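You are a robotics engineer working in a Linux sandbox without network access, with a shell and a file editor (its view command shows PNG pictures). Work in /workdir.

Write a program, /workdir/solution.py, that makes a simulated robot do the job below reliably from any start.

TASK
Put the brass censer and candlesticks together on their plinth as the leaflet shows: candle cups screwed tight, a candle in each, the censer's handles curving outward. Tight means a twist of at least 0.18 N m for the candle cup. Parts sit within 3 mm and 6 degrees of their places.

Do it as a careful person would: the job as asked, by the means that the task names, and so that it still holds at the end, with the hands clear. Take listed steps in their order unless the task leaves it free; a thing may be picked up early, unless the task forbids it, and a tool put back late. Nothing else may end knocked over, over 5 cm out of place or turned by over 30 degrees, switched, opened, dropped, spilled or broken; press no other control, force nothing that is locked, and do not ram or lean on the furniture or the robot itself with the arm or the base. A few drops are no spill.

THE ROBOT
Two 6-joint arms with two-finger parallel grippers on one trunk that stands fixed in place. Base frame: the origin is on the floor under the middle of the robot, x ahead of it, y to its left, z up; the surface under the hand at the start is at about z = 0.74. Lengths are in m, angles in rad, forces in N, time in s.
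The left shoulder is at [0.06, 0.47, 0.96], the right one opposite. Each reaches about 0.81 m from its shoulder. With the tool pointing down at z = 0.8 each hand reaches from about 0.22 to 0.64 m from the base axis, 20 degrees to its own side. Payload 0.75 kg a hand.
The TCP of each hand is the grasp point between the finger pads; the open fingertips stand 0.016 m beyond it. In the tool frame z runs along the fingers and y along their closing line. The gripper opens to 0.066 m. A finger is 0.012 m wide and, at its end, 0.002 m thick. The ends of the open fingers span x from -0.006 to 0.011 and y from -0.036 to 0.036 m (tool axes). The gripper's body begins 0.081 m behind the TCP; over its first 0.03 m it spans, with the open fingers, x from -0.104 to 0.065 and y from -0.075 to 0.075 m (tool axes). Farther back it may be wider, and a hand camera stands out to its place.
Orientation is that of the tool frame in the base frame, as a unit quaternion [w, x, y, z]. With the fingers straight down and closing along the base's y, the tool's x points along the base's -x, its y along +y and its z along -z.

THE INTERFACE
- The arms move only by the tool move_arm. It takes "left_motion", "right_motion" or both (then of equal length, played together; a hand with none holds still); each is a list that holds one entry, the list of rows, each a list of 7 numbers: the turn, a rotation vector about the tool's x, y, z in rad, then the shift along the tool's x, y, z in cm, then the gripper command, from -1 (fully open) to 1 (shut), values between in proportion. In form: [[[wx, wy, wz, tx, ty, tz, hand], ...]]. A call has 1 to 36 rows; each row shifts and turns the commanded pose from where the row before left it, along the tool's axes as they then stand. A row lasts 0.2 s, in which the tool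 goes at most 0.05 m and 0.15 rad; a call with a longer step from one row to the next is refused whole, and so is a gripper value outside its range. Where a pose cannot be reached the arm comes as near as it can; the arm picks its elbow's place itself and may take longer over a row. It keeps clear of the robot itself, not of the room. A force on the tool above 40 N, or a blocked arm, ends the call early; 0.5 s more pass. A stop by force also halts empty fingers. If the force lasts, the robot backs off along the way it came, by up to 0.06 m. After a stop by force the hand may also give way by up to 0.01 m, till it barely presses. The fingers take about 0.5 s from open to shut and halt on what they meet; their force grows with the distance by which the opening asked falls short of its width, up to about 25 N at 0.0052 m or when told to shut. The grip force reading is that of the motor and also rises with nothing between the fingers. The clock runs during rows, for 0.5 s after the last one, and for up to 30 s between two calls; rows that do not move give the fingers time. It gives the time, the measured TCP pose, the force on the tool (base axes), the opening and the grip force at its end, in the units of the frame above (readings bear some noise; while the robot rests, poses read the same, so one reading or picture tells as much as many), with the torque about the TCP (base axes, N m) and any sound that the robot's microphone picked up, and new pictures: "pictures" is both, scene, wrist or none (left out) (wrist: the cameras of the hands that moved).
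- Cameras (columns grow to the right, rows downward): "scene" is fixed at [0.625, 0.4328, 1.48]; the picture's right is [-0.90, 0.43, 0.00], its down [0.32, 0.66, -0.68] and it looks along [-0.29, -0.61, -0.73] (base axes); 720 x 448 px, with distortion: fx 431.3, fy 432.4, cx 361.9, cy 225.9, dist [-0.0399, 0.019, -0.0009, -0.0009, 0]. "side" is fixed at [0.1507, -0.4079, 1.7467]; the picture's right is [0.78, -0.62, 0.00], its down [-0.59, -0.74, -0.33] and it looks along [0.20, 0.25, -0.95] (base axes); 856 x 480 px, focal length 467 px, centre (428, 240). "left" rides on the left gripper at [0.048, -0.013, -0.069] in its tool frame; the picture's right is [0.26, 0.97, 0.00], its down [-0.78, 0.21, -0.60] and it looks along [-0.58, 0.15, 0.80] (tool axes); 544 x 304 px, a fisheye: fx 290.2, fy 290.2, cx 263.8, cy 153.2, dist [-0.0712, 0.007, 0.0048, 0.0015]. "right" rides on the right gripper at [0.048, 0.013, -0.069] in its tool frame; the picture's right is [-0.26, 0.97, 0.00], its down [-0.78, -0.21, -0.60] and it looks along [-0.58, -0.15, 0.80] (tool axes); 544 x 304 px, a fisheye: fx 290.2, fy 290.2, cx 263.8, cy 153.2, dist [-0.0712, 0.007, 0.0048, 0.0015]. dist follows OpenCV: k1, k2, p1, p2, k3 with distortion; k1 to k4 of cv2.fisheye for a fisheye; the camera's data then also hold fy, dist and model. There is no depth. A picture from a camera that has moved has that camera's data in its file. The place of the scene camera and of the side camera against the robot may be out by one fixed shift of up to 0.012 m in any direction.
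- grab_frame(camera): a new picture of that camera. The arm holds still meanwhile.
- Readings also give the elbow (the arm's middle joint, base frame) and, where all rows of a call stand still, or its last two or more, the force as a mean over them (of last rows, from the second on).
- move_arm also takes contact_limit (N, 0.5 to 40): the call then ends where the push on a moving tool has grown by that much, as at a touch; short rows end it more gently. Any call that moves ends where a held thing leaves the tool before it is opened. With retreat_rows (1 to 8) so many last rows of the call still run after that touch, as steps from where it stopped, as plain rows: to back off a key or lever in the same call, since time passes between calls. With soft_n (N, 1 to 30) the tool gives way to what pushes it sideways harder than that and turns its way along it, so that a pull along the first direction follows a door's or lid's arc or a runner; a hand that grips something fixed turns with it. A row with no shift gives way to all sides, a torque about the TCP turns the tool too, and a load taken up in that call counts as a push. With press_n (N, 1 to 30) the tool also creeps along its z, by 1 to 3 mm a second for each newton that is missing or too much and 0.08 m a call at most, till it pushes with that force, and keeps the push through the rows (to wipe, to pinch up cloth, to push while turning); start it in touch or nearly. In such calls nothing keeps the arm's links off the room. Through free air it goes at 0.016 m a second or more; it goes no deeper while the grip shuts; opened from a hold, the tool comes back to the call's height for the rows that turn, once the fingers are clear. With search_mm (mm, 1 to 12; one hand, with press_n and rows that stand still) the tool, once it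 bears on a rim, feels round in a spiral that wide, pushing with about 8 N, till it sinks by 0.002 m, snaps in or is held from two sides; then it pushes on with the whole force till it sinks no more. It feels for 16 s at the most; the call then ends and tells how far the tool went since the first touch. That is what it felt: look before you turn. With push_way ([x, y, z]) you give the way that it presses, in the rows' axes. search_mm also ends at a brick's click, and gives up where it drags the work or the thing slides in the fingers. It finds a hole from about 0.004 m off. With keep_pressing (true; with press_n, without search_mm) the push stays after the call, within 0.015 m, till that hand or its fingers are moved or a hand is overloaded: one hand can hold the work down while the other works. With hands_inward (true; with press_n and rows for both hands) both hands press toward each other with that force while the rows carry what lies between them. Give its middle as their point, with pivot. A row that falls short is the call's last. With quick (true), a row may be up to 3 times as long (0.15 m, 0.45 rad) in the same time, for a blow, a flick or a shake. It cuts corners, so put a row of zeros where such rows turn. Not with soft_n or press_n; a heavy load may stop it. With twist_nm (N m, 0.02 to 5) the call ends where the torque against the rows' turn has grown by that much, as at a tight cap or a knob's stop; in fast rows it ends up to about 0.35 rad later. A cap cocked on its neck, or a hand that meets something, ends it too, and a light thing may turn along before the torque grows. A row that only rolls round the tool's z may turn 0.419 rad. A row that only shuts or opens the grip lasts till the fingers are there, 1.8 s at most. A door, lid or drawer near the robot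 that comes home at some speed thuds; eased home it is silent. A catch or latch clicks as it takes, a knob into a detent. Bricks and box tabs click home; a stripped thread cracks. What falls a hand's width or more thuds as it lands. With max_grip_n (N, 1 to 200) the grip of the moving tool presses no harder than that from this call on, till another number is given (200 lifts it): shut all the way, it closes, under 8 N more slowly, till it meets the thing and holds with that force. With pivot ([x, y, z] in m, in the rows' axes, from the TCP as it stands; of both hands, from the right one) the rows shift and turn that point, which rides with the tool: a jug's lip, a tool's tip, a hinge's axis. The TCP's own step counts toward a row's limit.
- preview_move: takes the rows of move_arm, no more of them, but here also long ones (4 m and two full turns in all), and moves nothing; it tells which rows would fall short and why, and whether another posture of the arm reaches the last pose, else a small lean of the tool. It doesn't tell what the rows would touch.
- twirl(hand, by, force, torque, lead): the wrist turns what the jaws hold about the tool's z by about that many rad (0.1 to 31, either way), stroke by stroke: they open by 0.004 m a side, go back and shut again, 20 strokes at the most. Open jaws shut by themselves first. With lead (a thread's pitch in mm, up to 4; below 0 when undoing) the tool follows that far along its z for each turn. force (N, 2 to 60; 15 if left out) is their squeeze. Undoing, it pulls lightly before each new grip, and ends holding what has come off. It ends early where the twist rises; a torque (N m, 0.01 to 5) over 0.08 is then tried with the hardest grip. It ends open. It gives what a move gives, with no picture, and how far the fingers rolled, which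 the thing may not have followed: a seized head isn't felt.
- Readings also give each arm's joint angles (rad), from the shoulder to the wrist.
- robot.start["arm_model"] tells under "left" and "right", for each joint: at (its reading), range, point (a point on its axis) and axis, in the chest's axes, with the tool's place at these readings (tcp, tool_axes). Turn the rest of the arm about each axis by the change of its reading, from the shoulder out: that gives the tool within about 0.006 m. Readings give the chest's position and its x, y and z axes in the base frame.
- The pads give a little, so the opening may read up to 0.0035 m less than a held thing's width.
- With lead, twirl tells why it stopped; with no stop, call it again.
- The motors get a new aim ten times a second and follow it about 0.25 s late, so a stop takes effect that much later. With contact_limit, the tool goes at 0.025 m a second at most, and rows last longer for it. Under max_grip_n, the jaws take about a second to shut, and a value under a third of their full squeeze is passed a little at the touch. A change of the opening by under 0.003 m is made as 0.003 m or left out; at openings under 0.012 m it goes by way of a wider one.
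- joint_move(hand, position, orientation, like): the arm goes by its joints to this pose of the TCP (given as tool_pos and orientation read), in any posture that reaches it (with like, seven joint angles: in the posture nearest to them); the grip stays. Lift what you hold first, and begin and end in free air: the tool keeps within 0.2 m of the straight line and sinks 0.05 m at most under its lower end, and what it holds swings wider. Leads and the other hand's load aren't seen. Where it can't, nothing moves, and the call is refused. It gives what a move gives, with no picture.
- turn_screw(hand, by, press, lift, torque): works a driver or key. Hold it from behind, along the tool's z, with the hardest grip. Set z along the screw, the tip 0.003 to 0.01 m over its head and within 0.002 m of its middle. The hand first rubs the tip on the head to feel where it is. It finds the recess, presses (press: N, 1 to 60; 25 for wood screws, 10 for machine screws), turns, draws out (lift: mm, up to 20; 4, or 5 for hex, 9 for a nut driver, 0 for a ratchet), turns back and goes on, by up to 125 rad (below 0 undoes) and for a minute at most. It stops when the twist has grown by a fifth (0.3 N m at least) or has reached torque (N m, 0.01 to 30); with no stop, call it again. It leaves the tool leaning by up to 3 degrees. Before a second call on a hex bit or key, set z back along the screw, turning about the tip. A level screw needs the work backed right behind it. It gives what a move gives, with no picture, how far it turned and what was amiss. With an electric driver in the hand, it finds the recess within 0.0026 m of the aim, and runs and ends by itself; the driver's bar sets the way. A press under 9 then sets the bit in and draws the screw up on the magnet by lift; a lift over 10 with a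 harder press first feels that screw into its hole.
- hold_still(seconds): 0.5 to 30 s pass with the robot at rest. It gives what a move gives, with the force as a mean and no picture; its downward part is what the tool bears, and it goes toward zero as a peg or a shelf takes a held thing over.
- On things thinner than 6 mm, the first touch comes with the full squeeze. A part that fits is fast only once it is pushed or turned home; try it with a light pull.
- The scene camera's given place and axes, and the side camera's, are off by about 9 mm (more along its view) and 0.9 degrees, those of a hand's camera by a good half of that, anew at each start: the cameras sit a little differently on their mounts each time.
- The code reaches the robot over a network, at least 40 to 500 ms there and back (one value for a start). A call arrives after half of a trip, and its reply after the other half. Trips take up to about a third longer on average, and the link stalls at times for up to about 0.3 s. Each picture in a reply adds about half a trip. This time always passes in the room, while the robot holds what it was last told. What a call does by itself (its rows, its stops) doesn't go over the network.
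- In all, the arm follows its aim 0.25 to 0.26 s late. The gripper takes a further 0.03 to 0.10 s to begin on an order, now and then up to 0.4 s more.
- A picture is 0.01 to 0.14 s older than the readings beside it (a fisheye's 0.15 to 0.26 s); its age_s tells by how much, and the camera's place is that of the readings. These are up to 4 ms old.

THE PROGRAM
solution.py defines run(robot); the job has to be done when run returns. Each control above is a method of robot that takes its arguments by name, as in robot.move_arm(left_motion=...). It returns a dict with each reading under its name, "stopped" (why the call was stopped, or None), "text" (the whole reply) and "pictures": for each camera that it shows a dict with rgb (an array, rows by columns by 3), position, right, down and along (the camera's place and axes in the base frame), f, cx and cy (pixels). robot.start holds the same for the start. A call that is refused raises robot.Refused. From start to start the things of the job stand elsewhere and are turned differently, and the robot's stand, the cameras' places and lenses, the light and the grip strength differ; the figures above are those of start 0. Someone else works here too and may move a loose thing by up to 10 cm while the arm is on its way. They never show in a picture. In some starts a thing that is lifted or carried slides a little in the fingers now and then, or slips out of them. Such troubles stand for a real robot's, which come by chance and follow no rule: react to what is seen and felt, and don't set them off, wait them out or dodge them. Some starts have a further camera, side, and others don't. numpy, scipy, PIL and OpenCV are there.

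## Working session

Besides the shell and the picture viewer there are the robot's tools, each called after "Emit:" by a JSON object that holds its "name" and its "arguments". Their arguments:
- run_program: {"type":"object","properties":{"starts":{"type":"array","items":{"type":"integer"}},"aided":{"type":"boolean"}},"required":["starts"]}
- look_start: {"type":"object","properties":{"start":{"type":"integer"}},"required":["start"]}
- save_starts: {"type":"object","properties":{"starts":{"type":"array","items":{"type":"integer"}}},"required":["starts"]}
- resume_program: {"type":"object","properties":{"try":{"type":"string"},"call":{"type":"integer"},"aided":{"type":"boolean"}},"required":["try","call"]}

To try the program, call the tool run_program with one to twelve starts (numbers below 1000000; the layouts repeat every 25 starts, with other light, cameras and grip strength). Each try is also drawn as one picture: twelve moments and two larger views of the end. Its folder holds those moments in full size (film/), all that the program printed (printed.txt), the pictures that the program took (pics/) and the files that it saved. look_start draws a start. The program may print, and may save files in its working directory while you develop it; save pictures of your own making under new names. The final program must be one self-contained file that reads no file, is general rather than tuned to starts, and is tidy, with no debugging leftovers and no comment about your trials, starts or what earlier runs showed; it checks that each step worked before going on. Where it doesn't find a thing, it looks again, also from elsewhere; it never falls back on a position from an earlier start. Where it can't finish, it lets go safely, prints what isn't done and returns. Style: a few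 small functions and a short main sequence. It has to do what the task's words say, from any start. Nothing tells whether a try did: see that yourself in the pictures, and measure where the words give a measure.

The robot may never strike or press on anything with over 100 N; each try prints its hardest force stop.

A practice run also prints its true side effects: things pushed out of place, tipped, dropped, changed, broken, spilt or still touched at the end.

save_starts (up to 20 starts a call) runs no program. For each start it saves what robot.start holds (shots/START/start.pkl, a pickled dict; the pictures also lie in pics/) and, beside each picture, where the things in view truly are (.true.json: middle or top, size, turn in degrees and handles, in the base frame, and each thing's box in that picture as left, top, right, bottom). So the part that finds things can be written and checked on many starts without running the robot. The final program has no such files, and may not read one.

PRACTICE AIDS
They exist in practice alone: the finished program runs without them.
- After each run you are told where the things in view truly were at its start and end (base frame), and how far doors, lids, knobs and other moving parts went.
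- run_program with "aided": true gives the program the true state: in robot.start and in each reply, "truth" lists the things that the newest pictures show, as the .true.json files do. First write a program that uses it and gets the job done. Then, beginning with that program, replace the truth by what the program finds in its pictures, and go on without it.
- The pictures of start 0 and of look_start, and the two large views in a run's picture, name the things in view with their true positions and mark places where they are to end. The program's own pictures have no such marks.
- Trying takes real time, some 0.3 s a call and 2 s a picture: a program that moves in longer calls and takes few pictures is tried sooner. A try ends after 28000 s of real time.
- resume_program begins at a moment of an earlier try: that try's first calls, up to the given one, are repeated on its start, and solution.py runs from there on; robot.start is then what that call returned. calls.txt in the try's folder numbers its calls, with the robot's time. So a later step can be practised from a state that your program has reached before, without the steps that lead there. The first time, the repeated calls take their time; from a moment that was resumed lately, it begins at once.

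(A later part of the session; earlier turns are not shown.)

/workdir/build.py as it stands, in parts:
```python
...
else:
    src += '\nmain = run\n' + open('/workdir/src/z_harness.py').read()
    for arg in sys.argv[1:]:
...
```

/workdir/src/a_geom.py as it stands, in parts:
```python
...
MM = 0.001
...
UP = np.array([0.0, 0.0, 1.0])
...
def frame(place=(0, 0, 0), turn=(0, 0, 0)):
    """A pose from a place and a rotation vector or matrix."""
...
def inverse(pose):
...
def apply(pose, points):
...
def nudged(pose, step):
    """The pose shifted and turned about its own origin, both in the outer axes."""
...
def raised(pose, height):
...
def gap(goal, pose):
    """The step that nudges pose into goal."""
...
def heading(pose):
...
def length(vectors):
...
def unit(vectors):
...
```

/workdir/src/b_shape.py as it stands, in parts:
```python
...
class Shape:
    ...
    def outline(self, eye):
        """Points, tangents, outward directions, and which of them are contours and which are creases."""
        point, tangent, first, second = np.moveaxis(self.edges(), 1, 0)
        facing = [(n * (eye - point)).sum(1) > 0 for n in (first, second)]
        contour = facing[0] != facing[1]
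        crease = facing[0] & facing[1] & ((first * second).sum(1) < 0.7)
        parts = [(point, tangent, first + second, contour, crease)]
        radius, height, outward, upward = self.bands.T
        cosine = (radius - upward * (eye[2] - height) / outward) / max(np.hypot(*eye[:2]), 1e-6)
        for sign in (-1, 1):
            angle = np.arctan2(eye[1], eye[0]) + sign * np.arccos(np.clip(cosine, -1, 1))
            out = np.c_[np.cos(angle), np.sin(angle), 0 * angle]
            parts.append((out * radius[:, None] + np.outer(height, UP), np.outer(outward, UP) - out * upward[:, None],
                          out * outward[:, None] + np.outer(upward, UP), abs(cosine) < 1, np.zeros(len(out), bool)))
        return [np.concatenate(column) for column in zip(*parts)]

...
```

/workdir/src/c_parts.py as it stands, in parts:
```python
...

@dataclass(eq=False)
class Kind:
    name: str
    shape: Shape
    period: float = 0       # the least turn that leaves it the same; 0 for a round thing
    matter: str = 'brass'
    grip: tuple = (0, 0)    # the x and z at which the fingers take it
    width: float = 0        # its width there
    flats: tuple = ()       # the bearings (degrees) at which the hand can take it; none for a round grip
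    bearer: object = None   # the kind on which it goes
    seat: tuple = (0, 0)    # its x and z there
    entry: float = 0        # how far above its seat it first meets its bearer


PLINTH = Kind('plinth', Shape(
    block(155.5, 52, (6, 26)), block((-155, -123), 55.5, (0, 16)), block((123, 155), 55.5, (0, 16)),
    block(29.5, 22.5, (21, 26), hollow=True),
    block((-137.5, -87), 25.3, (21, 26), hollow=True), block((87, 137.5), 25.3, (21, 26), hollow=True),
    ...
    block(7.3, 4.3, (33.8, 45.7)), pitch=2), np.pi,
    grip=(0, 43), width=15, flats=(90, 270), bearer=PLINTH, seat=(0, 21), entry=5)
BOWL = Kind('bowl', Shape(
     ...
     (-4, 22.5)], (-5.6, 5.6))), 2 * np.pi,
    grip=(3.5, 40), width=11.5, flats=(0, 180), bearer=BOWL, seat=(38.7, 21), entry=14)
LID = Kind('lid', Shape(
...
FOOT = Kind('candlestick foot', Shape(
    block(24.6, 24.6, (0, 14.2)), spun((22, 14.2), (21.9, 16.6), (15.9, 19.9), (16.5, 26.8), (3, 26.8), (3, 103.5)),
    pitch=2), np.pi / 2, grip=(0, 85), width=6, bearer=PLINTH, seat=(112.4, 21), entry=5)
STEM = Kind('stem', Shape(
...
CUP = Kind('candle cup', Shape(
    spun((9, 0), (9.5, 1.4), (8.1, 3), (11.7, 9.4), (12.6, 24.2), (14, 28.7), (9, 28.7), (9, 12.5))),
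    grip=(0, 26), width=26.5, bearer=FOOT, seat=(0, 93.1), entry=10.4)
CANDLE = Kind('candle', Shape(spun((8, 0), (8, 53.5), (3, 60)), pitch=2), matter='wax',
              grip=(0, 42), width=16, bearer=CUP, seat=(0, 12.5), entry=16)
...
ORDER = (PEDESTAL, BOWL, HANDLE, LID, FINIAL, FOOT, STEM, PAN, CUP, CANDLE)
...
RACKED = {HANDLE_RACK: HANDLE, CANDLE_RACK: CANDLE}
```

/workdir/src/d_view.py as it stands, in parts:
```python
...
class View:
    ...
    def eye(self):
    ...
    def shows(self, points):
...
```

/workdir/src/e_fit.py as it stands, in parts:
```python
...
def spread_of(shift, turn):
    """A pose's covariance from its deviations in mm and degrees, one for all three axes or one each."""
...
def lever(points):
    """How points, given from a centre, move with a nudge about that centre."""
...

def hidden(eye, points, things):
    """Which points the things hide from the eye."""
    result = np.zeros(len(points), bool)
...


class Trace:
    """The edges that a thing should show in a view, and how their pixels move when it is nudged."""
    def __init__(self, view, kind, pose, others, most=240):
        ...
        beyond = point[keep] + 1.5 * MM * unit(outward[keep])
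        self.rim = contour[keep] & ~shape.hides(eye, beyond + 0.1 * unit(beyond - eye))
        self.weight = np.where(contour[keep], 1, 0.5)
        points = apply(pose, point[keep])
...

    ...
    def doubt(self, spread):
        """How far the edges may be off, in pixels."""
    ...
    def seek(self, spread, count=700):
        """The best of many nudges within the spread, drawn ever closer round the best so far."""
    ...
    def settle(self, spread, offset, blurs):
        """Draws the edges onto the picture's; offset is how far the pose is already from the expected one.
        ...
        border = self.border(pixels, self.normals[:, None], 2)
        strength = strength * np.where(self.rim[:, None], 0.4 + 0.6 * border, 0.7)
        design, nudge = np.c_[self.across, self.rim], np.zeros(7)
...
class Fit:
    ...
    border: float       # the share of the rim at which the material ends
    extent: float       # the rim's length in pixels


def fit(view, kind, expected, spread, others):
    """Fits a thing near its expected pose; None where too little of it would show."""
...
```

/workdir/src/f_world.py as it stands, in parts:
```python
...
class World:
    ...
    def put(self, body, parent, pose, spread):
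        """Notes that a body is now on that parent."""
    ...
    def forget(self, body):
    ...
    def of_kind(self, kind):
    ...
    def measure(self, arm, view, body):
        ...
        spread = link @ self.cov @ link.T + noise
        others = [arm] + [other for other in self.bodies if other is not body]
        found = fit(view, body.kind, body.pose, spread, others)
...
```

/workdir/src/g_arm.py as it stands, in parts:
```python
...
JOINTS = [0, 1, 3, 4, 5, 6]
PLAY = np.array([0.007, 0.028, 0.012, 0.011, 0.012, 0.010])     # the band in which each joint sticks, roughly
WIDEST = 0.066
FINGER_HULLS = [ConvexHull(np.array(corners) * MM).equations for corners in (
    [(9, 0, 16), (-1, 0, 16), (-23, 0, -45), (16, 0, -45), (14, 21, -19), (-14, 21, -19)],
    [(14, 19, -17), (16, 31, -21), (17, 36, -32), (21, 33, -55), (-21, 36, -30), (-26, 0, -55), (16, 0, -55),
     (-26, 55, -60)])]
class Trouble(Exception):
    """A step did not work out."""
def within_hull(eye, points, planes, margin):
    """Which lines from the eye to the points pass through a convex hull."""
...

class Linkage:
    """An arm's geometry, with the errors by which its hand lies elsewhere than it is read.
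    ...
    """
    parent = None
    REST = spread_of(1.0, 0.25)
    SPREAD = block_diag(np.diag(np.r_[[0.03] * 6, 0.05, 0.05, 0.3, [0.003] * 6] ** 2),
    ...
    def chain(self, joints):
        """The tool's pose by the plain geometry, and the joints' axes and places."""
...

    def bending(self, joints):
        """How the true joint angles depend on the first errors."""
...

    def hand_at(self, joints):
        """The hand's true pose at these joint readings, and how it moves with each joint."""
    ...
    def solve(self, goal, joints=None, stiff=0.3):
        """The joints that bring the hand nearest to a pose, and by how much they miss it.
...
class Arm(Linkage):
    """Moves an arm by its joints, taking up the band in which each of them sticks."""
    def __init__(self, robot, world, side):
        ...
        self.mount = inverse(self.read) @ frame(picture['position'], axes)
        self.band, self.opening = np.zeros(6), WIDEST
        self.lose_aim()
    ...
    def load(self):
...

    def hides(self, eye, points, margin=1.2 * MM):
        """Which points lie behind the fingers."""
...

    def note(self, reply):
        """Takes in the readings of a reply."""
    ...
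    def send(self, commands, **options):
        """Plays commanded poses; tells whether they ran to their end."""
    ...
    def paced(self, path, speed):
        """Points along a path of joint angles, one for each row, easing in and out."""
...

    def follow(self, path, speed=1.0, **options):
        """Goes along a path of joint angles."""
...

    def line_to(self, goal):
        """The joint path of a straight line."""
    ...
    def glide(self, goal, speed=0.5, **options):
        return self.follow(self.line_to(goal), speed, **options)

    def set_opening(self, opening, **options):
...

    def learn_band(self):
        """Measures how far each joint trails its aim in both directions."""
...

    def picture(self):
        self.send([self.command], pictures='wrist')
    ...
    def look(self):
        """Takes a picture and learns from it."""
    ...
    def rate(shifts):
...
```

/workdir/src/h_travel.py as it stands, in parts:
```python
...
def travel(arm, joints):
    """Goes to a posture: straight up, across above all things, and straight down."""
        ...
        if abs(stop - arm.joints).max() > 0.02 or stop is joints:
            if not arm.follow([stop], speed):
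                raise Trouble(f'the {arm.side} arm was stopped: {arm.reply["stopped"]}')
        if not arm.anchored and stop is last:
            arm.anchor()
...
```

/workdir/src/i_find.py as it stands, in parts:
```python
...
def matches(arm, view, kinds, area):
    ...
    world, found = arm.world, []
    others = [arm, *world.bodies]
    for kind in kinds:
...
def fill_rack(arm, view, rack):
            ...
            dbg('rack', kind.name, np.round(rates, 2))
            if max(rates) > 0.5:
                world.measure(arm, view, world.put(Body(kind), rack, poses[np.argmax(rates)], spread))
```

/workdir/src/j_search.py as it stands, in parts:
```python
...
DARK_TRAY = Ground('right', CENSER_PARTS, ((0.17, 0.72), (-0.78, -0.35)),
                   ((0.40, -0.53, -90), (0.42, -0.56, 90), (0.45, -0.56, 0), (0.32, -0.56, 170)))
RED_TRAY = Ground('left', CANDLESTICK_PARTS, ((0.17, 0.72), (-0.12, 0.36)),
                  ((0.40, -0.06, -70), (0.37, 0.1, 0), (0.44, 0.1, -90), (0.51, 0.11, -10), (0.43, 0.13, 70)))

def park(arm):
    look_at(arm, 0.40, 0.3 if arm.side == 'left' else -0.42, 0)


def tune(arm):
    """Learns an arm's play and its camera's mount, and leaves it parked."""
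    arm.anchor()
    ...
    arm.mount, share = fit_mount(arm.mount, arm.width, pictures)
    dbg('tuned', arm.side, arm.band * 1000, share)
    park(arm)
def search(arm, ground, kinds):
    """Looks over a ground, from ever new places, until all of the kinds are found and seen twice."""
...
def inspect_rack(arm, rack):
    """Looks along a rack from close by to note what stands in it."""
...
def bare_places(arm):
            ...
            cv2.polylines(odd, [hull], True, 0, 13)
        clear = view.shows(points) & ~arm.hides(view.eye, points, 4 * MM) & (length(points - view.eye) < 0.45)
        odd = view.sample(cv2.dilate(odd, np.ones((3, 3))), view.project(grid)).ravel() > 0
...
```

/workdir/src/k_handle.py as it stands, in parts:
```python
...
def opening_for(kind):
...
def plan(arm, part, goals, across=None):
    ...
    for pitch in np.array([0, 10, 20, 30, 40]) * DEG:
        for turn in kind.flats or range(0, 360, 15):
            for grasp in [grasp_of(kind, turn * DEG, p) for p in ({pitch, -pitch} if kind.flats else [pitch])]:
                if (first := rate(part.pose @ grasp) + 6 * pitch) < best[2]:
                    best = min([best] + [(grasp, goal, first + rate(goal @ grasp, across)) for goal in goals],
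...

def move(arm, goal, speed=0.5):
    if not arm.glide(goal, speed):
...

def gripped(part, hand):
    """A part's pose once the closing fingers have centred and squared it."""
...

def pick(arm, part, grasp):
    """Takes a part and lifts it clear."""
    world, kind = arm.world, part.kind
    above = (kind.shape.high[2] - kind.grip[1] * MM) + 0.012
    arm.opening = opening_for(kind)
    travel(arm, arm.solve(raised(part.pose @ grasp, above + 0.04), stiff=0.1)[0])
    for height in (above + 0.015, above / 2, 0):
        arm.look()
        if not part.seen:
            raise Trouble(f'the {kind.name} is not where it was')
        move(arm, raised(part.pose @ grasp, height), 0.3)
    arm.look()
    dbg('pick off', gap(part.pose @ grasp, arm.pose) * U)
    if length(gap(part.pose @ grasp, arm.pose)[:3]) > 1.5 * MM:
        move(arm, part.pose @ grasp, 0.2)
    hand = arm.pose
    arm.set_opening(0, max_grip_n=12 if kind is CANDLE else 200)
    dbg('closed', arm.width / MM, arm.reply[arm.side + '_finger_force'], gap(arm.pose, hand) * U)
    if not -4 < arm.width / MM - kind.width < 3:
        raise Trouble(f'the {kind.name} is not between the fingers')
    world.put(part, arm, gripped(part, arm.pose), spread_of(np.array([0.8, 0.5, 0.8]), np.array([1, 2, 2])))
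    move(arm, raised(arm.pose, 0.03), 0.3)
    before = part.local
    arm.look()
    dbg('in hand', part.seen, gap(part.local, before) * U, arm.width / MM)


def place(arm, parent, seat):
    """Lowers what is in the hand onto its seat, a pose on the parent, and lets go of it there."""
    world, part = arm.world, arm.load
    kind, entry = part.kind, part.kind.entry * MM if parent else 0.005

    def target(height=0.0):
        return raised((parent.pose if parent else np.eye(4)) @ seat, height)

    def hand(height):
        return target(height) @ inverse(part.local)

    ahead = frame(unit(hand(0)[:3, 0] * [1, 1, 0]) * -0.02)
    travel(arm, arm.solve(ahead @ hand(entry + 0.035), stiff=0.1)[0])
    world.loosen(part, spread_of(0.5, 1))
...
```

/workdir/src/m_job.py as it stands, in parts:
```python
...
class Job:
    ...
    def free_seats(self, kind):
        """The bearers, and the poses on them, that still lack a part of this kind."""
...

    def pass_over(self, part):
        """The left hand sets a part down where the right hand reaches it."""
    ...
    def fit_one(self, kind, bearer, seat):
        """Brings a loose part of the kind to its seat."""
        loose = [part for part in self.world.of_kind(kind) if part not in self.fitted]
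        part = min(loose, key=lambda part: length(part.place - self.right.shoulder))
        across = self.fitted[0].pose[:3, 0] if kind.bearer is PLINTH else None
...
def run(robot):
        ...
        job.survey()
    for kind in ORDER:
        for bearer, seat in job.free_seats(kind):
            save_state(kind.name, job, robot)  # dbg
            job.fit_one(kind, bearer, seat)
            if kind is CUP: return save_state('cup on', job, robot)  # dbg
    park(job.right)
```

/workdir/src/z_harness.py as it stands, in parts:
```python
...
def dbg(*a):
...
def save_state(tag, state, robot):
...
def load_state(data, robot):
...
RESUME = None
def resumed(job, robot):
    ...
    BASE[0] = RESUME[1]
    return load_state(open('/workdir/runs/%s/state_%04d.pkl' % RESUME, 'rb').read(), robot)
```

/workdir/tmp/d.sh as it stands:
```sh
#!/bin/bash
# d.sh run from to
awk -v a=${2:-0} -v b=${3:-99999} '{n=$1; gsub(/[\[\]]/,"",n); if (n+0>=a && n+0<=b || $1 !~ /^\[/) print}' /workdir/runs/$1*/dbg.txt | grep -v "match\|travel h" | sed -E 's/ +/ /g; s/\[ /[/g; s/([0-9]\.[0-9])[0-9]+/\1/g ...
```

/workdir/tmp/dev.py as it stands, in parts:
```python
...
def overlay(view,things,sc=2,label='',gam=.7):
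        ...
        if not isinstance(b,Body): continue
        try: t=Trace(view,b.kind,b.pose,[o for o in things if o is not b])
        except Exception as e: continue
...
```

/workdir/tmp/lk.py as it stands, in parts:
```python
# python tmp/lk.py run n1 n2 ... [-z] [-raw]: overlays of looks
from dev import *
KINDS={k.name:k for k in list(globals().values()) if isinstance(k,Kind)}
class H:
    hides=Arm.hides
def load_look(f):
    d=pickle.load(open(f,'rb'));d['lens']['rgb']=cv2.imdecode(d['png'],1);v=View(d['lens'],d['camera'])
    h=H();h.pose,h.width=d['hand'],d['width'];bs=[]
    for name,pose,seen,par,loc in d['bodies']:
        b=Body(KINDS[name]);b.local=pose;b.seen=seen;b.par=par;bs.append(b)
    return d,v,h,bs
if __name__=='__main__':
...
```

```bash
cd /workdir; python - <<'E'
p='src/g_arm.py'; s=open(p).read()
s=s.replace("PLAY = np.array([0.007, 0.028, 0.012, 0.011, 0.012, 0.010])     # the band in which each joint sticks, roughly\n","")
a=s.index("    def bending(self"); b=s.index("    def hand_at")
s=s[:a]+'''    def burdens(self, joints):
        """Numbers in proportion to the arm's weight on the shoulder, the elbow and the wrist."""
        pose, _, points = self.chain(joints)
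        outward = unit((points[4] - self.shoulder) * [1, 1, 0])
        elbow, wrist, hand = (np.array([points[2], points[4], apply(pose, -0.1 * UP)]) - self.shoulder) @ outward
        return 0.8 * elbow + 0.4 * wrist + hand, 0.4 * wrist + hand - 1.4 * elbow, wrist - hand

    def bending(self, joints):
        """How the true joint angles depend on the first errors."""
        sag = np.zeros((6, 3))
        sag[[1, 2, 4], [0, 1, 2]] = self.burdens(joints)
        return np.c_[np.eye(6), sag, np.diag(self.slack)]

'''+s[b:]
s=s.replace("self.band, self.opening = np.zeros(6), WIDEST","self.bias, self.opening = np.zeros(6), WIDEST")
a=s.index("    def follow(self"); b=s.index("    def line_to")
s=s[:a]+'''    def lag(self, joints, slack):
        """How far the joints trail their aims under weight and friction, going the ways of slack (-1, 0 or 1)."""
        burden = self.burdens(joints)[0]
        sag, friction = [0, -5 - 27 * burden, -6, 0, -2, 0], [2.7, 8 + 14 * burden, 7, 3, 3.5, 3]
        return (sag + slack * friction) / 1000 + self.bias

    def follow(self, path, speed=1.0, free=True, **options):
        """Goes along a path of joint angles; after a move in free air it learns from what is left over."""
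        aims, reached, start = [], self.joints, self.joints
        for joints in self.paced(np.array([self.joints, *path]), speed):
            moving = abs(joints - reached) > 0.0008
            slack = np.where(moving, np.sign(joints - reached), self.slack)
            if not aims and (slack != self.slack).any():
                aims.append(np.where(slack != self.slack, reached + self.lag(reached, slack), self.aim))
            self.slack, reached = slack, np.where(moving, joints, reached)
            self.aim = np.where(moving, joints + self.lag(joints, slack), self.aim)
            aims.append(self.aim)
        if not self.send([self.chain(aim)[0] for aim in aims + aims[-1:]], **options):
            raise Trouble(f'the {self.side} arm was stopped: {self.reply["stopped"]}')
        if free and self.anchored:
            self.bias += 0.3 * np.clip(reached - self.joints, -0.01, 0.01) * ((self.joints - start) * self.slack > 0.008)

    def relax(self):
        """Stops pressing."""
        self.slack = np.zeros(6)
        self.aim = self.joints + self.lag(self.joints, self.slack)
        self.send([self.chain(self.aim)[0]])

'''+s[b:]
s=s.replace("        return self.follow(self.line_to(goal), speed, **options)","        self.follow(self.line_to(goal), speed, **options)")
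a=s.index("    def learn_band"); b=s.index("    def picture")
s=s[:a]+s[b:]
open(p,'w').write(s)

p='src/h_travel.py'; s=open(p).read()
s=s.replace("""            if not arm.follow([stop], speed):
                raise Trouble(f'the {arm.side} arm was stopped: {arm.reply["stopped"]}')
""","""            arm.follow([stop], speed)
""")
open(p,'w').write(s)

p='src/j_search.py'; s=open(p).read()
s=s.replace("    park(arm)\n    arm.learn_band()\n","").replace("arm.band * 1000","arm.bias * 1000").replace("Learns an arm's play and its camera's mount","Learns where an arm's camera sits")
open(p,'w').write(s)

p='src/e_fit.py'; s=open(p).read()
s=s.replace("""        self.rim = contour[keep] & ~shape.hides(eye, beyond + 0.1 * unit(beyond - eye))
""","""        beyond += 0.1 * unit(beyond - eye)
        alike = [other for other in others if other.kind and other.kind.matter == kind.matter]
        self.rim = contour[keep] & ~shape.hides(eye, beyond) & ~hidden(view.eye, apply(pose, beyond), alike)
""")
s=s.replace("0.4 + 0.6 * border, 0.7)","0.25 + 0.75 * border, 0.6)")
a=s.index("def fit(view")
s=s[:a]+'''def refine(view, kind, expected, spread, others, pose):
    """Settles a thing's edges from a pose on; None where too little of it shows."""
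    for blurs in ((2.5, 2.5, 2, 2, 1.5, 1.5), (1.5, 1.2, 1.2, 1, 1, 1)):
        trace = Trace(view, kind, pose, others)
        if trace.rim.sum() < 10:
            return None
        nudge, info, told, met = trace.settle(spread, gap(pose, expected), blurs)
        pose = nudged(pose, nudge)
    border = trace.border((trace.pixels + trace.motion @ nudge)[None], trace.normals, 2.5)[0, trace.rim].mean()
    off = gap(pose, expected)
    return Fit(pose, info, told, met, border, trace.extent,
               met + 0.3 * border - 0.002 * off @ np.linalg.solve(spread, off))


def fit(view, kind, expected, spread, others):
    """Fits a thing near its expected pose; None where too little of it would show."""
    trace = Trace(view, kind, expected, others)
    if trace.rim.sum() < 10 or trace.extent < max(40, 10 * trace.doubt(spread)):
        return None
    starts = [expected] + ([nudged(expected, trace.seek(spread))] if trace.doubt(spread) > 1.5 else [])
    fits = [found for start in starts if (found := refine(view, kind, expected, spread, others, start))]
    return max(fits, key=lambda found: found.score, default=None)


'''
s=s.replace("    extent: float       # the rim's length in pixels\n","    extent: float       # the rim's length in pixels\n    score: float\n")
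open(p,'w').write(s)
p='src/g_arm.py'; s=open(p).read()
s=s.replace("    parent = None\n","    parent = kind = None\n");open(p,'w').write(s)

p='src/k_handle.py'; s=open(p).read()
a=s.index('def move('); b=s.index('def gripped')
s=s[:a]+s[b:]
a=s.index('def pick(')
s=s[:a]+'''def pick(arm, part, grasp):
    """Takes a part and lifts it clear."""
    world, kind = arm.world, part.kind
    above = (kind.shape.high[2] - kind.grip[1] * MM) + 0.012
    arm.opening = opening_for(kind)
    travel(arm, arm.solve(raised(part.pose @ grasp, above + 0.04), stiff=0.1)[0])
    for height in (above + 0.012, above / 2, 0.001):
        arm.look()
        if not part.seen:
            raise Trouble(f'the {kind.name} is not where it was')
        arm.glide(raised(part.pose @ grasp, height), 0.3)
    arm.look()
    line_up(arm, np.zeros(3), (part.pose @ grasp)[:3, 3], 0.8 * MM)
    dbg('pick off', gap(part.pose @ grasp, arm.pose) * U)
    hand = arm.pose
    arm.relax()
    arm.set_opening(0, max_grip_n=12 if kind is CANDLE else 200)
    dbg('closed', arm.width / MM, arm.reply[arm.side + '_finger_force'], gap(arm.pose, hand) * U)
    if not -4 < arm.width / MM - kind.width < 3:
        raise Trouble(f'the {kind.name} is not between the fingers')
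    world.put(part, arm, gripped(part, arm.pose), spread_of(np.array([0.7, 0.5, 0.4]), np.array([0.5, 0.5, 1])))
    before = part.local
    arm.look()
    dbg('in hand', part.seen, gap(part.local, before) * U, arm.width / MM)
    arm.glide(raised(arm.pose, 0.035), 0.3)
    arm.look()
    dbg('in hand', part.seen, gap(part.local, before) * U, arm.width / MM)


def line_up(arm, tip, spot, tolerance):
    """Turns the waist and the wrist till the shoulder alone would bring a point of the hand onto the spot."""
    push = np.zeros(6)
    for _ in range(7):
        joints, point = arm.joints, apply(arm.pose, tip)
        moves = (lever(point - arm.place) @ arm.hand_at(joints)[1]) * [1, 1, 0, 0, 1, 0]
        step = np.linalg.lstsq(moves, spot - point)[0] * [1, 0, 1, 1, 1, 1]
        misses = abs(step) * length(moves.T)
        dbg('  line', (step * length(moves.T))[[0, 4]] * 1000)
        if length(misses) < tolerance:
            break
        push = np.where(misses > tolerance / 2, step + push * (push * step > 0), 0)
        arm.follow([joints + push], free=False)
        push = np.where(abs(arm.joints - joints) < 0.001, np.clip(push, -0.004, 0.004), 0)


def lower(arm, target, entry):
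    """Lets the part in the hand down till it bears on something lightly; tells how high above its target.

    Till the part has entered, the shoulder works alone, since every other joint jerks it aside.
    """
    part, stalls, axis = arm.load, 0, None
    while (height := part.place[2] - target[2, 3]) > -0.006 and stalls < 2:
        depth = 0.004 + 0.0015 * stalls
        if height > entry - 0.003 or height < 0.004:
            arm.follow([arm.joints + np.eye(6)[1] * depth / -arm.hand_at(arm.joints)[1][2, 1]], 0.2, free=False)
        else:
            axis = frame(part.place, target[:3, :3]) if axis is None else axis
            arm.glide(raised(axis, part.place[2] - depth - axis[2, 3]) @ inverse(part.local), 0.2, free=False)
        stalls = stalls + 1 if height - (part.place[2] - target[2, 3]) < 0.001 else 0
        dbg('  down', gap(part.pose, target) * U, ((arm.aim - arm.joints - arm.lag(arm.joints, arm.slack)) * 1000).round())
    return height


def insert(arm, parent, seat):
    """Brings the part in the hand onto its seat, a pose on the parent, trying again a little aside where it catches."""
    world, part = arm.world, arm.load
    kind, entry = part.kind, part.kind.entry * MM if parent else 0.005

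    def target(height=0.0):
        return raised((parent.pose if parent else np.eye(4)) @ seat, height)

    def hand(height):
        return target(height) @ inverse(part.local)

    ahead = frame(unit(hand(0)[:3, 0] * [1, 1, 0]) * -0.015)
    travel(arm, arm.solve(ahead @ hand(entry + 0.04), stiff=0.1)[0])
    arm.look()
    arm.glide(hand(entry + 0.022), 0.3)
    for attempt in range(12):
        aside = frame(0.5 * MM * np.sqrt(max(0, attempt - 1)) * np.array([np.cos(2.4 * attempt), np.sin(2.4 * attempt), 0]))
        for height in (0.012, 0.005) if attempt == 0 and parent else (0.005,):
            arm.look()
            arm.glide(aside @ hand(entry + height), 0.3)
            dbg('hover off', gap(part.pose, target(entry + height)) * U)
        if parent:
            arm.look()
            line_up(arm, part.local[:3, 3], (aside @ target(entry))[:3, 3], 0.5 * MM)
        height = lower(arm, target(), entry if parent else np.inf)
        arm.relax()
        arm.look()
        dbg('lowered', attempt, gap(part.pose, target()) * U)
        if not parent or height < min(0.003, entry / 2) or kind is CUP:
            return
        arm.glide(hand(entry + 0.012), 0.3, free=False)
    raise Trouble(f'the {kind.name} does not go in')


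def release(arm, parent, seat):
    world, part = arm.world, arm.load
    kind, target = part.kind, (parent.pose if parent else np.eye(4)) @ seat
    arm.set_opening(opening_for(kind))
    world.put(part, parent, part.pose, spread_of(0.7, 1))
    arm.look()
    arm.glide(raised(arm.pose, kind.shape.high[2] - kind.grip[1] * MM + 0.035), 0.4)
    arm.look()
    off = gap(part.pose, (parent.pose if parent else np.eye(4)) @ seat)
    dbg('left', part.seen, off * U)
    flat = frame(part.place - UP * off[2] * bool(parent), UP * heading(part.pose))
    world.put(part, parent, flat, spread_of(np.array([0.7, 0.7, 0.7]), np.array([0.2, 0.2, 1])))


def place(arm, parent, seat):
    insert(arm, parent, seat)
    if not (parent and arm.load.kind is CUP):
        release(arm, parent, seat)


'''
s=s.replace("entry if parent else np.inf)","entry if parent else -np.inf)")
open(p,'w').write(s)
p='tmp/lk.py'; s=open(p).read(); s=s.replace("    hides=Arm.hides\n","    hides=Arm.hides;kind=None\n"); open(p,'w').write(s)
E
python build.py; python tmp/fake.py 2>&1 | tail -3
```

```text
1445 lines
Trouble: cannot find the plinth

real 8 s, cpu 8 s, calls 61
```

Emit:
{"name": "run_program", "arguments": {"starts": [0]}}

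```text
start 0: the program ran to its end; ended at 463 s after 234 calls; force stops 0; side effects: none; picture: runs/014_start0/film.png
truly, at the start (base frame, m): rosewood plinth middle [0.454, -0.192, 0.753], turned -100.0 degrees; candlestick foot middle [0.321, 0.184, 0.796], turned -92.0 degrees; candlestick stem middle [0.497, 0.201, 0.772], turned -92.0 degrees; drip pan middle [0.404, 0.18, 0.75], turned -92.0 degrees; red candle middle [0.543, 0.15, 0.777], turned -92.0 degrees; candlestick foot middle [0.317, 0.074, 0.796], turned -92.0 degrees; candlestick stem middle [0.491, 0.042, 0.772], turned -92.0 degrees; drip pan middle [0.4, 0.07, 0.75], turned -92.0 degrees; red candle middle [0.541, 0.09, 0.777], turned -92.0 degrees; censer pedestal middle [0.325, -0.451, 0.767], turned -93.0 degrees; censer bowl middle [0.39, -0.549, 0.769], turned -93.0 degrees; censer handle middle [0.415, -0.449, 0.776], turned -93.0 degrees; censer handle middle [0.475, -0.452, 0.776], turned -93.0 degrees; censer lid middle [0.473, -0.543, 0.765], turned -48.0 degrees; lotus bud finial middle [0.319, -0.612, 0.76], turned 78.0 degrees; candle cup middle [0.48, 0.147, 0.758], turned -92.0 degrees
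truly, at the end (base frame, m): rosewood plinth middle [0.454, -0.192, 0.753], turned -100.0 degrees; candlestick foot middle [0.321, 0.184, 0.796], turned -92.0 degrees; candlestick stem middle [0.497, 0.201, 0.772], turned -92.0 degrees; drip pan middle [0.404, 0.18, 0.75], turned -92.0 degrees; red candle middle [0.543, 0.15, 0.777], turned -92.0 degrees; candlestick foot middle [0.317, 0.074, 0.796], turned -92.0 degrees; candlestick stem middle [0.491, 0.042, 0.772], turned -92.0 degrees; drip pan middle [0.4, 0.07, 0.75], turned -92.0 degrees; red candle middle [0.541, 0.09, 0.777], turned -92.0 degrees; censer pedestal middle [0.453, -0.192, 0.783], turned -100.0 degrees; censer bowl middle [0.453, -0.193, 0.819], turned -98.0 degrees; censer handle middle [0.459, -0.145, 0.844], turned 82.0 degrees; censer handle middle [0.475, -0.452, 0.776], turned -93.0 degrees; censer lid middle [0.474, -0.543, 0.765], turned -48.0 degrees; lotus bud finial middle [0.319, -0.612, 0.76], turned 78.0 degrees; candle cup middle [0.48, 0.147, 0.758], turned -92.0 degrees
 line 852, in glide
    self.follow(self.line_to(goal), speed, **options)
    ~~~~~~~~~~~^^^^^^^^^^^^^^^^^^^^^^^^^^^^^^^^^^^^^^
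  File "solution.py", line 834, in follow
    raise Trouble(f'the {self.side} arm was stopped: {self.reply["stopped"]}')
<run_path>.Trouble: the right arm was stopped: stopped in row 7 (right hand): the held thing left the tool; the commanded pose is now the measured one

real 370 s, cpu 17 s, calls 234
```

```bash
cd /workdir; tmp/d.sh 014 85 | grep -v " look \|File\|\^\^\|self\." | cut -c1-110
```

```text
[90] line [-0.6 -0.7]
[91] line [-0.5 -0.6]
[92] line [0.3 -1.0]
[93] line [0.4 -1. ]
[94] line [-0.9 1.3]
[95] line [-0.3 0.1]
[95] pick off [0.2 -0.3 0.6 -0.1 0.0 0.2]
[97] closed 15.6 25.2 [-0.4 1.2 -0.1 -0.1 0.1 -0.1 ]
[98] in hand True [0.0 -0.0 0.5 -0.0 0.3 0.3] 15.6
[100] in hand True [0.1 0.0 0.5 -0.1 0.4 0.0] 15.6
[107] hover off [-4.1 -0.8 -2.6 -0.2 0.7 0.0]
[109] hover off [0.8 -0.3 0.0 -0.1 -0.0 -0.1]
[110] line [0.8 -1.9 ]
[111] line [-0.4 -1.2]
[112] line [1.1 0.9]
[113] line [0.5 0.2]
[114] line [0.3 -0.1]
[115] down [-0.7 -0.1 4.0 -0.0 -0.0 0.0] [0. 5. -6. 1. 5. -4.]
[116] down [-0.7 -0.1 3.9 -0. 0.0 0.0] [0. 8. -6. 1. 4. -4.]
[117] down [-0.7 0.0 3.8 0.1 0.0 0.0] [0. 9. -4. 1. 4. -2.]
[119] lowered 0 [-0.7 -0.0 3.9 0.0 0.0 -0.0]
[122] hover off [-0.9 -0.7 0.3 -0.0 -0.1 0.0]
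[123] line [-0.0 -3.2 ]
[124] line [-0.1 -0.4]
[125] down [1.9 1.4 6.8 0.3 -0.7 0.1] [-0. 3. -6. 1. 8. -2.]
[126] down [0.8 0.7 4.7 0.2 -0.5 0.1] [-0. 5. -6. 2. 6. -3.]
[127] down [-0.2 0.4 2.1 -0.0 -0.2 0.1] [-2. 1. -6. 4. 6. -3.]
[128] down [-0.5 0.1 0.5 -0.1 -0.1 0.2] [-2. 6. -6. 4. 6. -3.]
[129] down [-0.5 0.2 0.3 -0.1 -0.1 0.2] [-2. 6. -6. 4. 6. -3.]
[130] down [-0.5 0.0 -0.0 -0.0 0.0 0.3] [-0. 11. -4. 1. 6. 2.]
[132] lowered 1 [-0.7 0.0 0.4 -0.1 0.1 0.3]
[136] left True [-0.5 0.4 0.6 0.5 -0.4 0.0]
[136] state saved bowl
[136] plan right bowl pitch 0 strain 0.0
[145] line [-1.1 -0.5]
[146] line [-0.4 -1.2]
[147] line [0.8 0.9]
[148] line [-0.4 -0.0]
[148] pick off [-0.2 -0.3 -0.3 -0.0 0.4 0.2]
[150] closed 52.0 25.2 [-0.6 1.1 -0.1 -0.1 0.2 -0.4]
[151] in hand True [0.1 -0.2 0.0 0.4 0.1 0.6 ] 52.0
[153] in hand True [0.1 -0.3 0.0 0.6 0.1 0.6] 52.0
[160] hover off [-0.2 0.3 1.3 -0.1 0.2 0.2]
[162] hover off [-0.8 -0.3 -0.3 -0.0 0.1 0.1]
[163] line [-0.1 -2.1]
[164] line [-0.3 0.9]
[165] line [-0.1 0.0]
[166] down [-1.1 -0.3 9.7 -0.0 0.3 0.2] [-1. 1. -8. 1. 4. 1.]
[167] down [-1.2 -0.2 7.5 -0.1 0.3 0.1] [-1. 6. -9. 3. 9. 1.]
[168] down [-1.5 -0.4 1.5 -0.0 0.3 -0.1] [-3. -1. 1. -2. 0. -4.]
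[169] down [-1.2 -0.3 -0.8 -0.1 0.2 -0.1] [-3. 5. -0. -1. 7. -6.]
[170] down [-1.2 -0.4 -0.8 -0.1 0.2 -0.1] [-3. 8. -0. -1. 7. -6.]
[171] down [-0.9 -0.2 -0.9 -0.0 0.1 -0.1] [-3. 11. -0. 1. 7. -6.]
[173] lowered 0 [-0.9 -0.5 -1.3 -0.0 0.2 -0.1 ]
[177] left True [-1.2 -0.2 -1.2 0.0 0.8 0.0]
[177] state saved handle
[177] plan right handle pitch 0 strain 1.1
[186] line [0.1 -0.1]
[186] pick off [-0.5 0.1 -1.4 0.3 0.0 0.3]
[188] closed 11.0 25.0 [0.0 -0.1 -0.2 -0.1 0.0 0.1]
[189] in hand None [0. 0. 0. 0. 0. 0.] 11.0
[191] in hand False [0. 0. 0. 0. 0. 0.] 11.0
[199] hover off [-0.2 -0.1 1.2 0.1 -0.1 -0.0]
[201] hover off [0.9 -0.0 -0.3 0.0 0.0 -0.1]
[202] line [0.5 -0.0]
[203] line [0.0 -0.1]
[204] down [1.4 1.5 15.4 -0.0 -0.3 0.7] [-2. 5. 4. 1. 9. 1.]
[205] down [-0.4 0.1 10.8 -0.6 0.2 0.9] [-2. -4. 5. 1. 4. 4.]
[206] down [0.0 0.4 10.2 0.0 -0.2 0.2] [-0. 5. 4. 3. -5. 2.]
[207] down [-0.7 0.7 5.2 0.1 -0.1 -0.0] [0. 4. -5. -2. 4. -2.]
[208] down [-1.0 0.7 2.2 0.1 -0.1 -0.0] [-1. 3. -4. -4. 5. -2.]
[209] down [-1.3 0.5 0.4 0.0 0.0 0.0] [-1. 5. -4. -4. 5. 0.]
[210] down [-1.0 0.4 -0.4 0.0 0.0 0.0] [-1. 6. -4. -4. 5. 0.]
[211] down [-1.1 0.6 -2.2 -0.0 0.1 0.2] [-1. 8. -4. -4. 7. 4.]
[212] down [-1.1 0.6 -2.4 -0.0 0.1 0.2] [-1. 8. -4. -6. 8. 5.]
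[213] down [-1.3 0.7 -3.4 -0.0 0.4 0.2] [-1. 5. 1. -6. 5. 4.]
[214] down [-1.3 0.8 -3.6 -0.0 0.4 0.2] [-1. 7. 1. -6. 3. 2.]
[215] down [-1.3 0.8 -4.1 -0.0 0.4 0.2] [-1. 11. 1. -6. 5. 2.]
[217] lowered 0 [-1.1 0.7 -2.5 0. 0.0 -0.6]
[221] left True [-0.2 1.2 -2.3 -1.8 -1.2 -1.1]
[221] state saved handle
[221] plan right handle pitch 0 strain 0.5
[230] line [-0.5 -0.3]
[230] pick off [0.0 -0.5 -0.8 0.3 0.3 -0.0]
[232] closed 11.0 25.0 [0.1 0.6 -0.2 0.1 0.0 0. ]
[233] in hand True [0.0 1.2 -0.1 -0.4 -0.2 -1.4] 11.0
[234] STOP move_arm stopped in row 7 (right hand): the held thing left the tool; the commanded pose is now the
[234] Traceback (most recent call last):
 try: main(Spy(robot))
 job.fit_one(kind, bearer, seat)
 arm.glide(raised(arm.pose, 0.0), 0.3)
<run_path>.Trouble: the right arm was stopped: stopped in row 7 (right hand): the held thing left the tool; th
```

```bash
cd /workdir; python - <<'E'
import pickle
s,L=pickle.load(open('/workdir/runs/014_start0/log.pkl','rb'))
for i in (188,189,232,233): print(i+1,{k[6:]:v for k,v in L[i][2].items() if k.startswith('right_') and k[6:] in('tool_pos','contact_force','gripper_width','finger_force')},len(L[i][1]['right_motion'][0]))
print(L[233][2]['text'][:300])
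E
python tmp/lk.py 014 186 189 191 202 217 221 230 233 163 -z
```

```text
189 {'tool_pos': [0.4158, -0.4483, 0.7972], 'contact_force': [4.3, -0.1, -0.9], 'gripper_width': 0.011, 'finger_force': 24.9} 1
190 {'tool_pos': [0.4165, -0.4493, 0.8337], 'contact_force': [-1.4, 0.0, -8.2], 'gripper_width': 0.011, 'finger_force': 25.2} 8
233 {'tool_pos': [0.4756, -0.4458, 0.7976], 'contact_force': [2.2, 1.2, 0.6], 'gripper_width': 0.011, 'finger_force': 24.9} 1
234 {'tool_pos': [0.4757, -0.4455, 0.8333], 'contact_force': [0.2, 0.5, -1.0], 'gripper_width': 0.0, 'finger_force': 19.5} 8
clock: 462.5
left_tool_pos: [0.3135, 0.2933, 0.9745]
left_orientation: [0.024, -0.012, 0.999, -0.023]
left_contact_force: [0.4, -0.9, -0.6]
left_moment: [0.02, 0.01, 0.0]
left_gripper_width: 0.0659
left_finger_force: 0.1
left_joint angles: [0.602, -0.162, 0.0, 2.044, 0.01, 1.194, 0.621]
left_elbow: 
```

View /workdir/tmp/a.png

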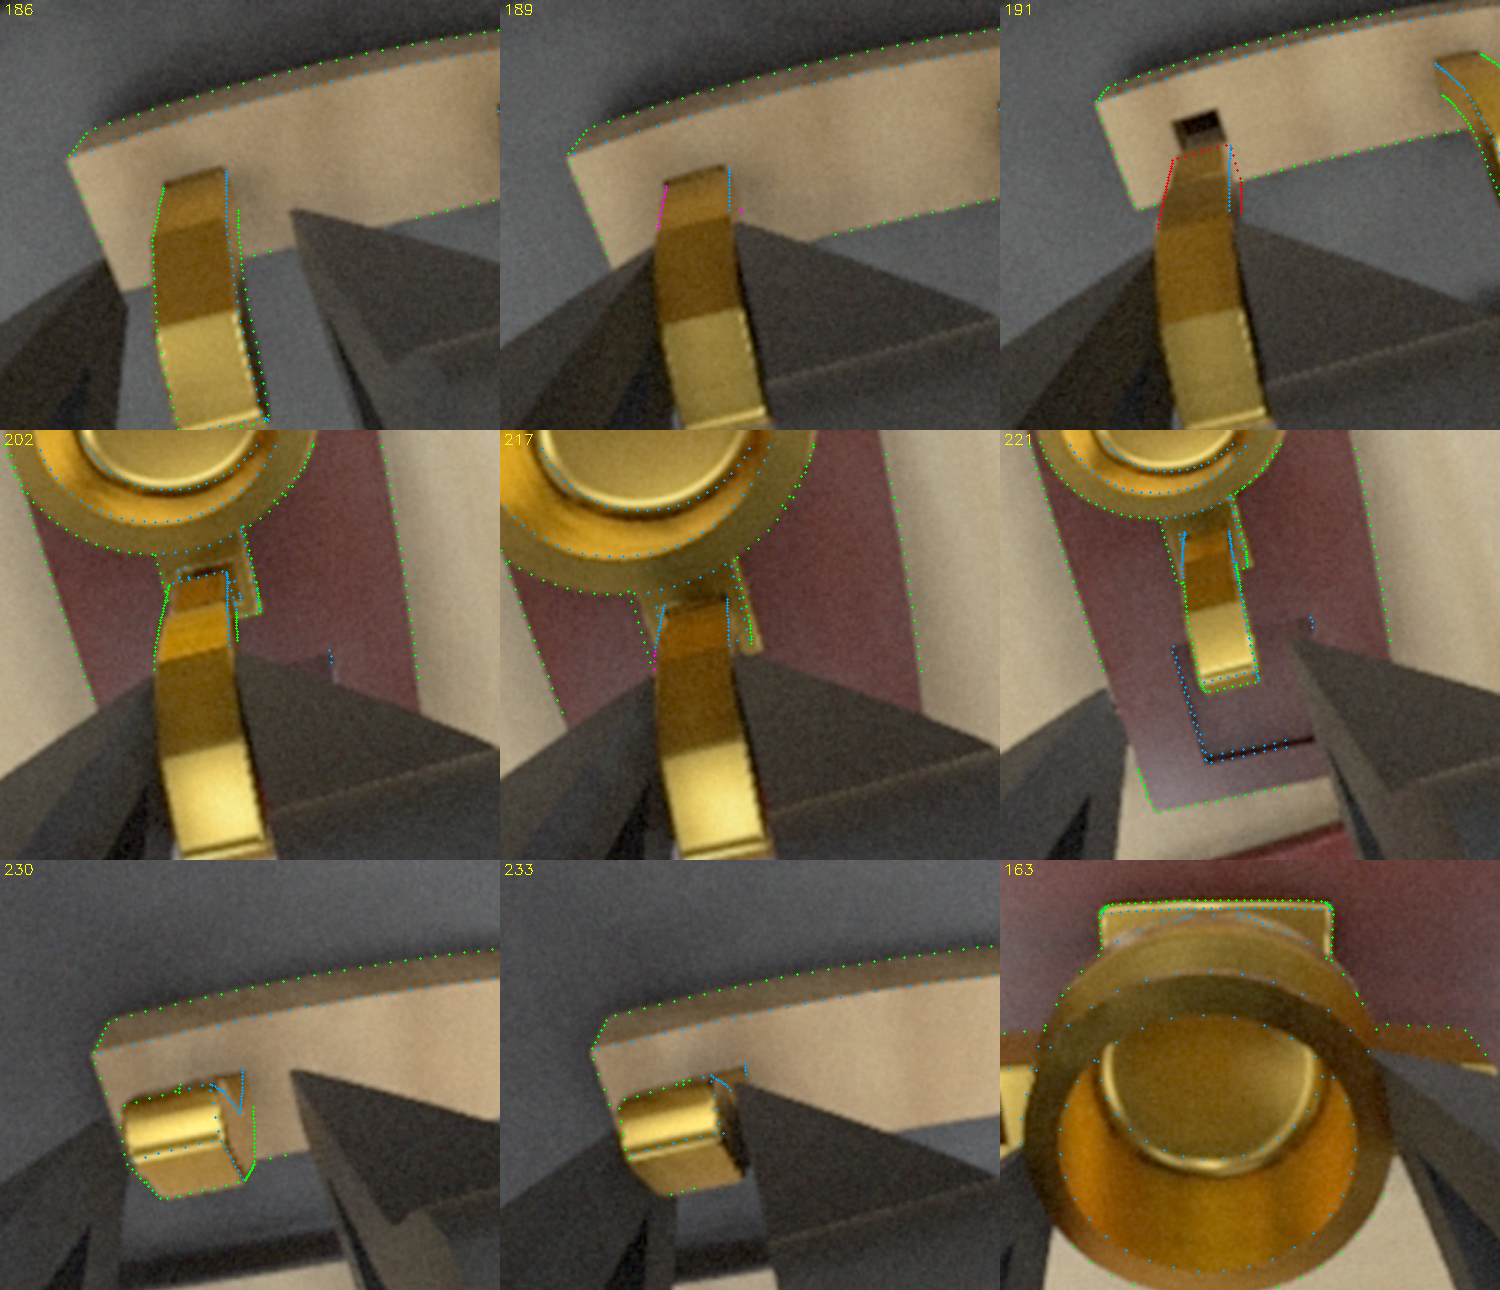

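```bash
cd /workdir
python - <<'E'
p='src/b_shape.py'; s=open(p).read()
s=s.replace("""        crease = facing[0] & facing[1] & ((first * second).sum(1) < 0.7)
""","""        crease = facing[0] & facing[1] & ((first * second).sum(1) < (0.7 if len(self.bands) else 0.98))
""")
open(p,'w').write(s)
p='src/e_fit.py'; s=open(p).read()
s=s.replace('''def hidden(eye, points, things):
    """Which points the things hide from the eye."""''','''def hidden(eye, points, things):
    """Which points the things hide from the eye."""''')
open(p,'w').write(s)
p='src/g_arm.py'; s=open(p).read()
a=s.index("    def hides(self, eye, points, margin"); b=s.index("    def note(")
s=s[:a]+'''    def fingers(self, margin=1.2 * MM):
        return Fingers(self.pose, self.width, margin)

'''+s[b:]
s=s.replace('''class Linkage:''','''@dataclass
class Fingers:
    pose: np.ndarray
    width: float
    margin: float
    kind = None

    def hides(self, eye, points):
        inward, result = inverse(self.pose), np.zeros(len(points), bool)
        for side in (-1, 1):
            start, ends = (apply(inward, p) * [1, side, 1] - [0, self.width / 2, 0] for p in (eye, points))
            for planes in FINGER_HULLS:
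                result |= within_hull(start, ends, planes, self.margin)
        return result


class Linkage:''').replace("    parent = kind = None\n","    parent = None\n")
s=s.replace("""        return Fingers(self.pose, self.width, margin)
""","""        return Fingers(self.pose, self.width, margin)

    def pads(self):
        \"\"\"The fingers as they hide what they hold, whose edges show right up to them.\"\"\"
        return Fingers(self.pose, max(self.width, self.load.kind.width * MM) + 1.2 * MM, 0)
""")
open(p,'w').write(s)
p='src/f_world.py'; s=open(p).read()
s=s.replace("others = [arm] + [other for other in self.bodies if other is not body]","others = [arm.pads() if body.parent is arm else arm.fingers()] + [b for b in self.bodies if b is not body]")
open(p,'w').write(s)
p='src/i_find.py'; s=open(p).read()
s=s.replace("[arm, *world.bodies]","[arm.fingers(), *world.bodies]")
s=s.replace("if max(rates) > 0.5:","if max(rates) > 0.4:")
open(p,'w').write(s)
p='src/j_search.py'; s=open(p).read()
s=s.replace("~arm.hides(view.eye, points, 4 * MM)","~arm.fingers(4 * MM).hides(view.eye, points)")
open(p,'w').write(s)
p='src/c_parts.py'; s=open(p).read()
s=s.replace("flats: tuple = ()       # the bearings (degrees) at which the hand can take it; none for a round grip","flats: dict = None      # the bearings (degrees) at which the hand can take it, and how badly it then sees it")
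s=s.replace("flats=(90, 270)","flats={90: 0, 270: 0}").replace("flats=(0, 180)","flats={0: 0, 180: 3}")
s=s.replace("seat=(0, 21), entry=5","seat=(0, 20.5), entry=5.5").replace("seat=(112.4, 21), entry=5","seat=(112.4, 20.5), entry=5.5")
open(p,'w').write(s)
p='src/k_handle.py'; s=open(p).read()
s=s.replace("for turn in kind.flats or range(0, 360, 15):","for turn, blind in (kind.flats or dict.fromkeys(range(0, 360, 15), 0)).items():")
s=s.replace("rate(part.pose @ grasp) + 6 * pitch)","rate(part.pose @ grasp) + 6 * pitch + blind)")
open(p,'w').write(s)

p='src/m_job.py'; s=open(p).read()
s=s.replace("""        loose = [part for part in self.world.of_kind(kind) if part not in self.fitted]
        part = min(""","""        if not self.loose(kind):
            self.find(kind)
        loose = self.loose(kind)
        part = min(""")
s=s.replace("""    def pass_over(""","""    def loose(self, kind):
        return [part for part in self.world.of_kind(kind) if part not in self.fitted]

    def find(self, kind):
        arm, ground = (self.right, DARK_TRAY) if ORDER.index(kind) < ORDER.index(FOOT) else (self.left, RED_TRAY)
        rack = [rack for rack in RACKED if RACKED[rack] is kind]
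        if rack:
            inspect_rack(arm, self.world.of_kind(rack[0])[0])
        else:
            search(arm, ground, [kind])
        if not self.loose(kind):
            raise Trouble(f'cannot find the {kind.name}')

    def recover(self):
        for arm in self.arms:
            if arm.load and arm.width > (arm.load.kind.width - 4) * MM:
                raise Trouble('holding')
            if arm.load:
                self.world.forget(arm.load)
            arm.set_opening(0.04)
            park(arm)
            arm.set_opening(WIDEST)

    def pass_over(""")
a=s.index("    for kind in ORDER:\n        for bearer")
s=s[:a]+'''    for kind in ORDER:
        for _ in range(5):
            if seats := job.free_seats(kind):
                save_state(kind.name, job, robot)  # dbg
                try:
                    job.fit_one(kind, *seats[0])
                    if kind is CUP: return save_state('cup on', job, robot)  # dbg
                except Trouble as trouble:
                    dbg('TROUBLE', trouble)
                    job.recover()
    park(job.right)
'''
open(p,'w').write(s)
p='src/z_harness.py'; s=open(p).read()
s=s.replace("    return load_state(open('/workdir/runs/%s/state_%04d.pkl' % RESUME, 'rb').read(), robot)","    return load_state(open('/workdir/runs/%s/state_%04d.pkl' % RESUME, 'rb').read(), robot)")
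open(p,'w').write(s)
p='tmp/lk.py'; s=open(p).read()
s=s.replace("class H:\n    hides=Arm.hides;kind=None\n","").replace("h=H();h.pose,h.width=d['hand'],d['width'];bs=[]","h=Fingers(d['hand'],d['width'],1.2*MM);bs=[]").replace("b.par=par;bs.append(b)","b.par=par;bs.append(b)\n        if par=='hand': b.pads=Fingers(d['hand'],max(d['width'],b.kind.width*MM)+1.2*MM,0)")
open(p,'w').write(s)
p='tmp/dev.py'; s=open(p).read()
s=s.replace("[o for o in things if o is not b]","[getattr(b,'pads',o) if isinstance(o,Fingers) else o for o in things if o is not b]")
open(p,'w').write(s)
E
python build.py 014:221; grep -n "221" runs/014_start0/calls.txt | head -3
```

```text
1490 lines
221:221 438.9 s move_arm
```

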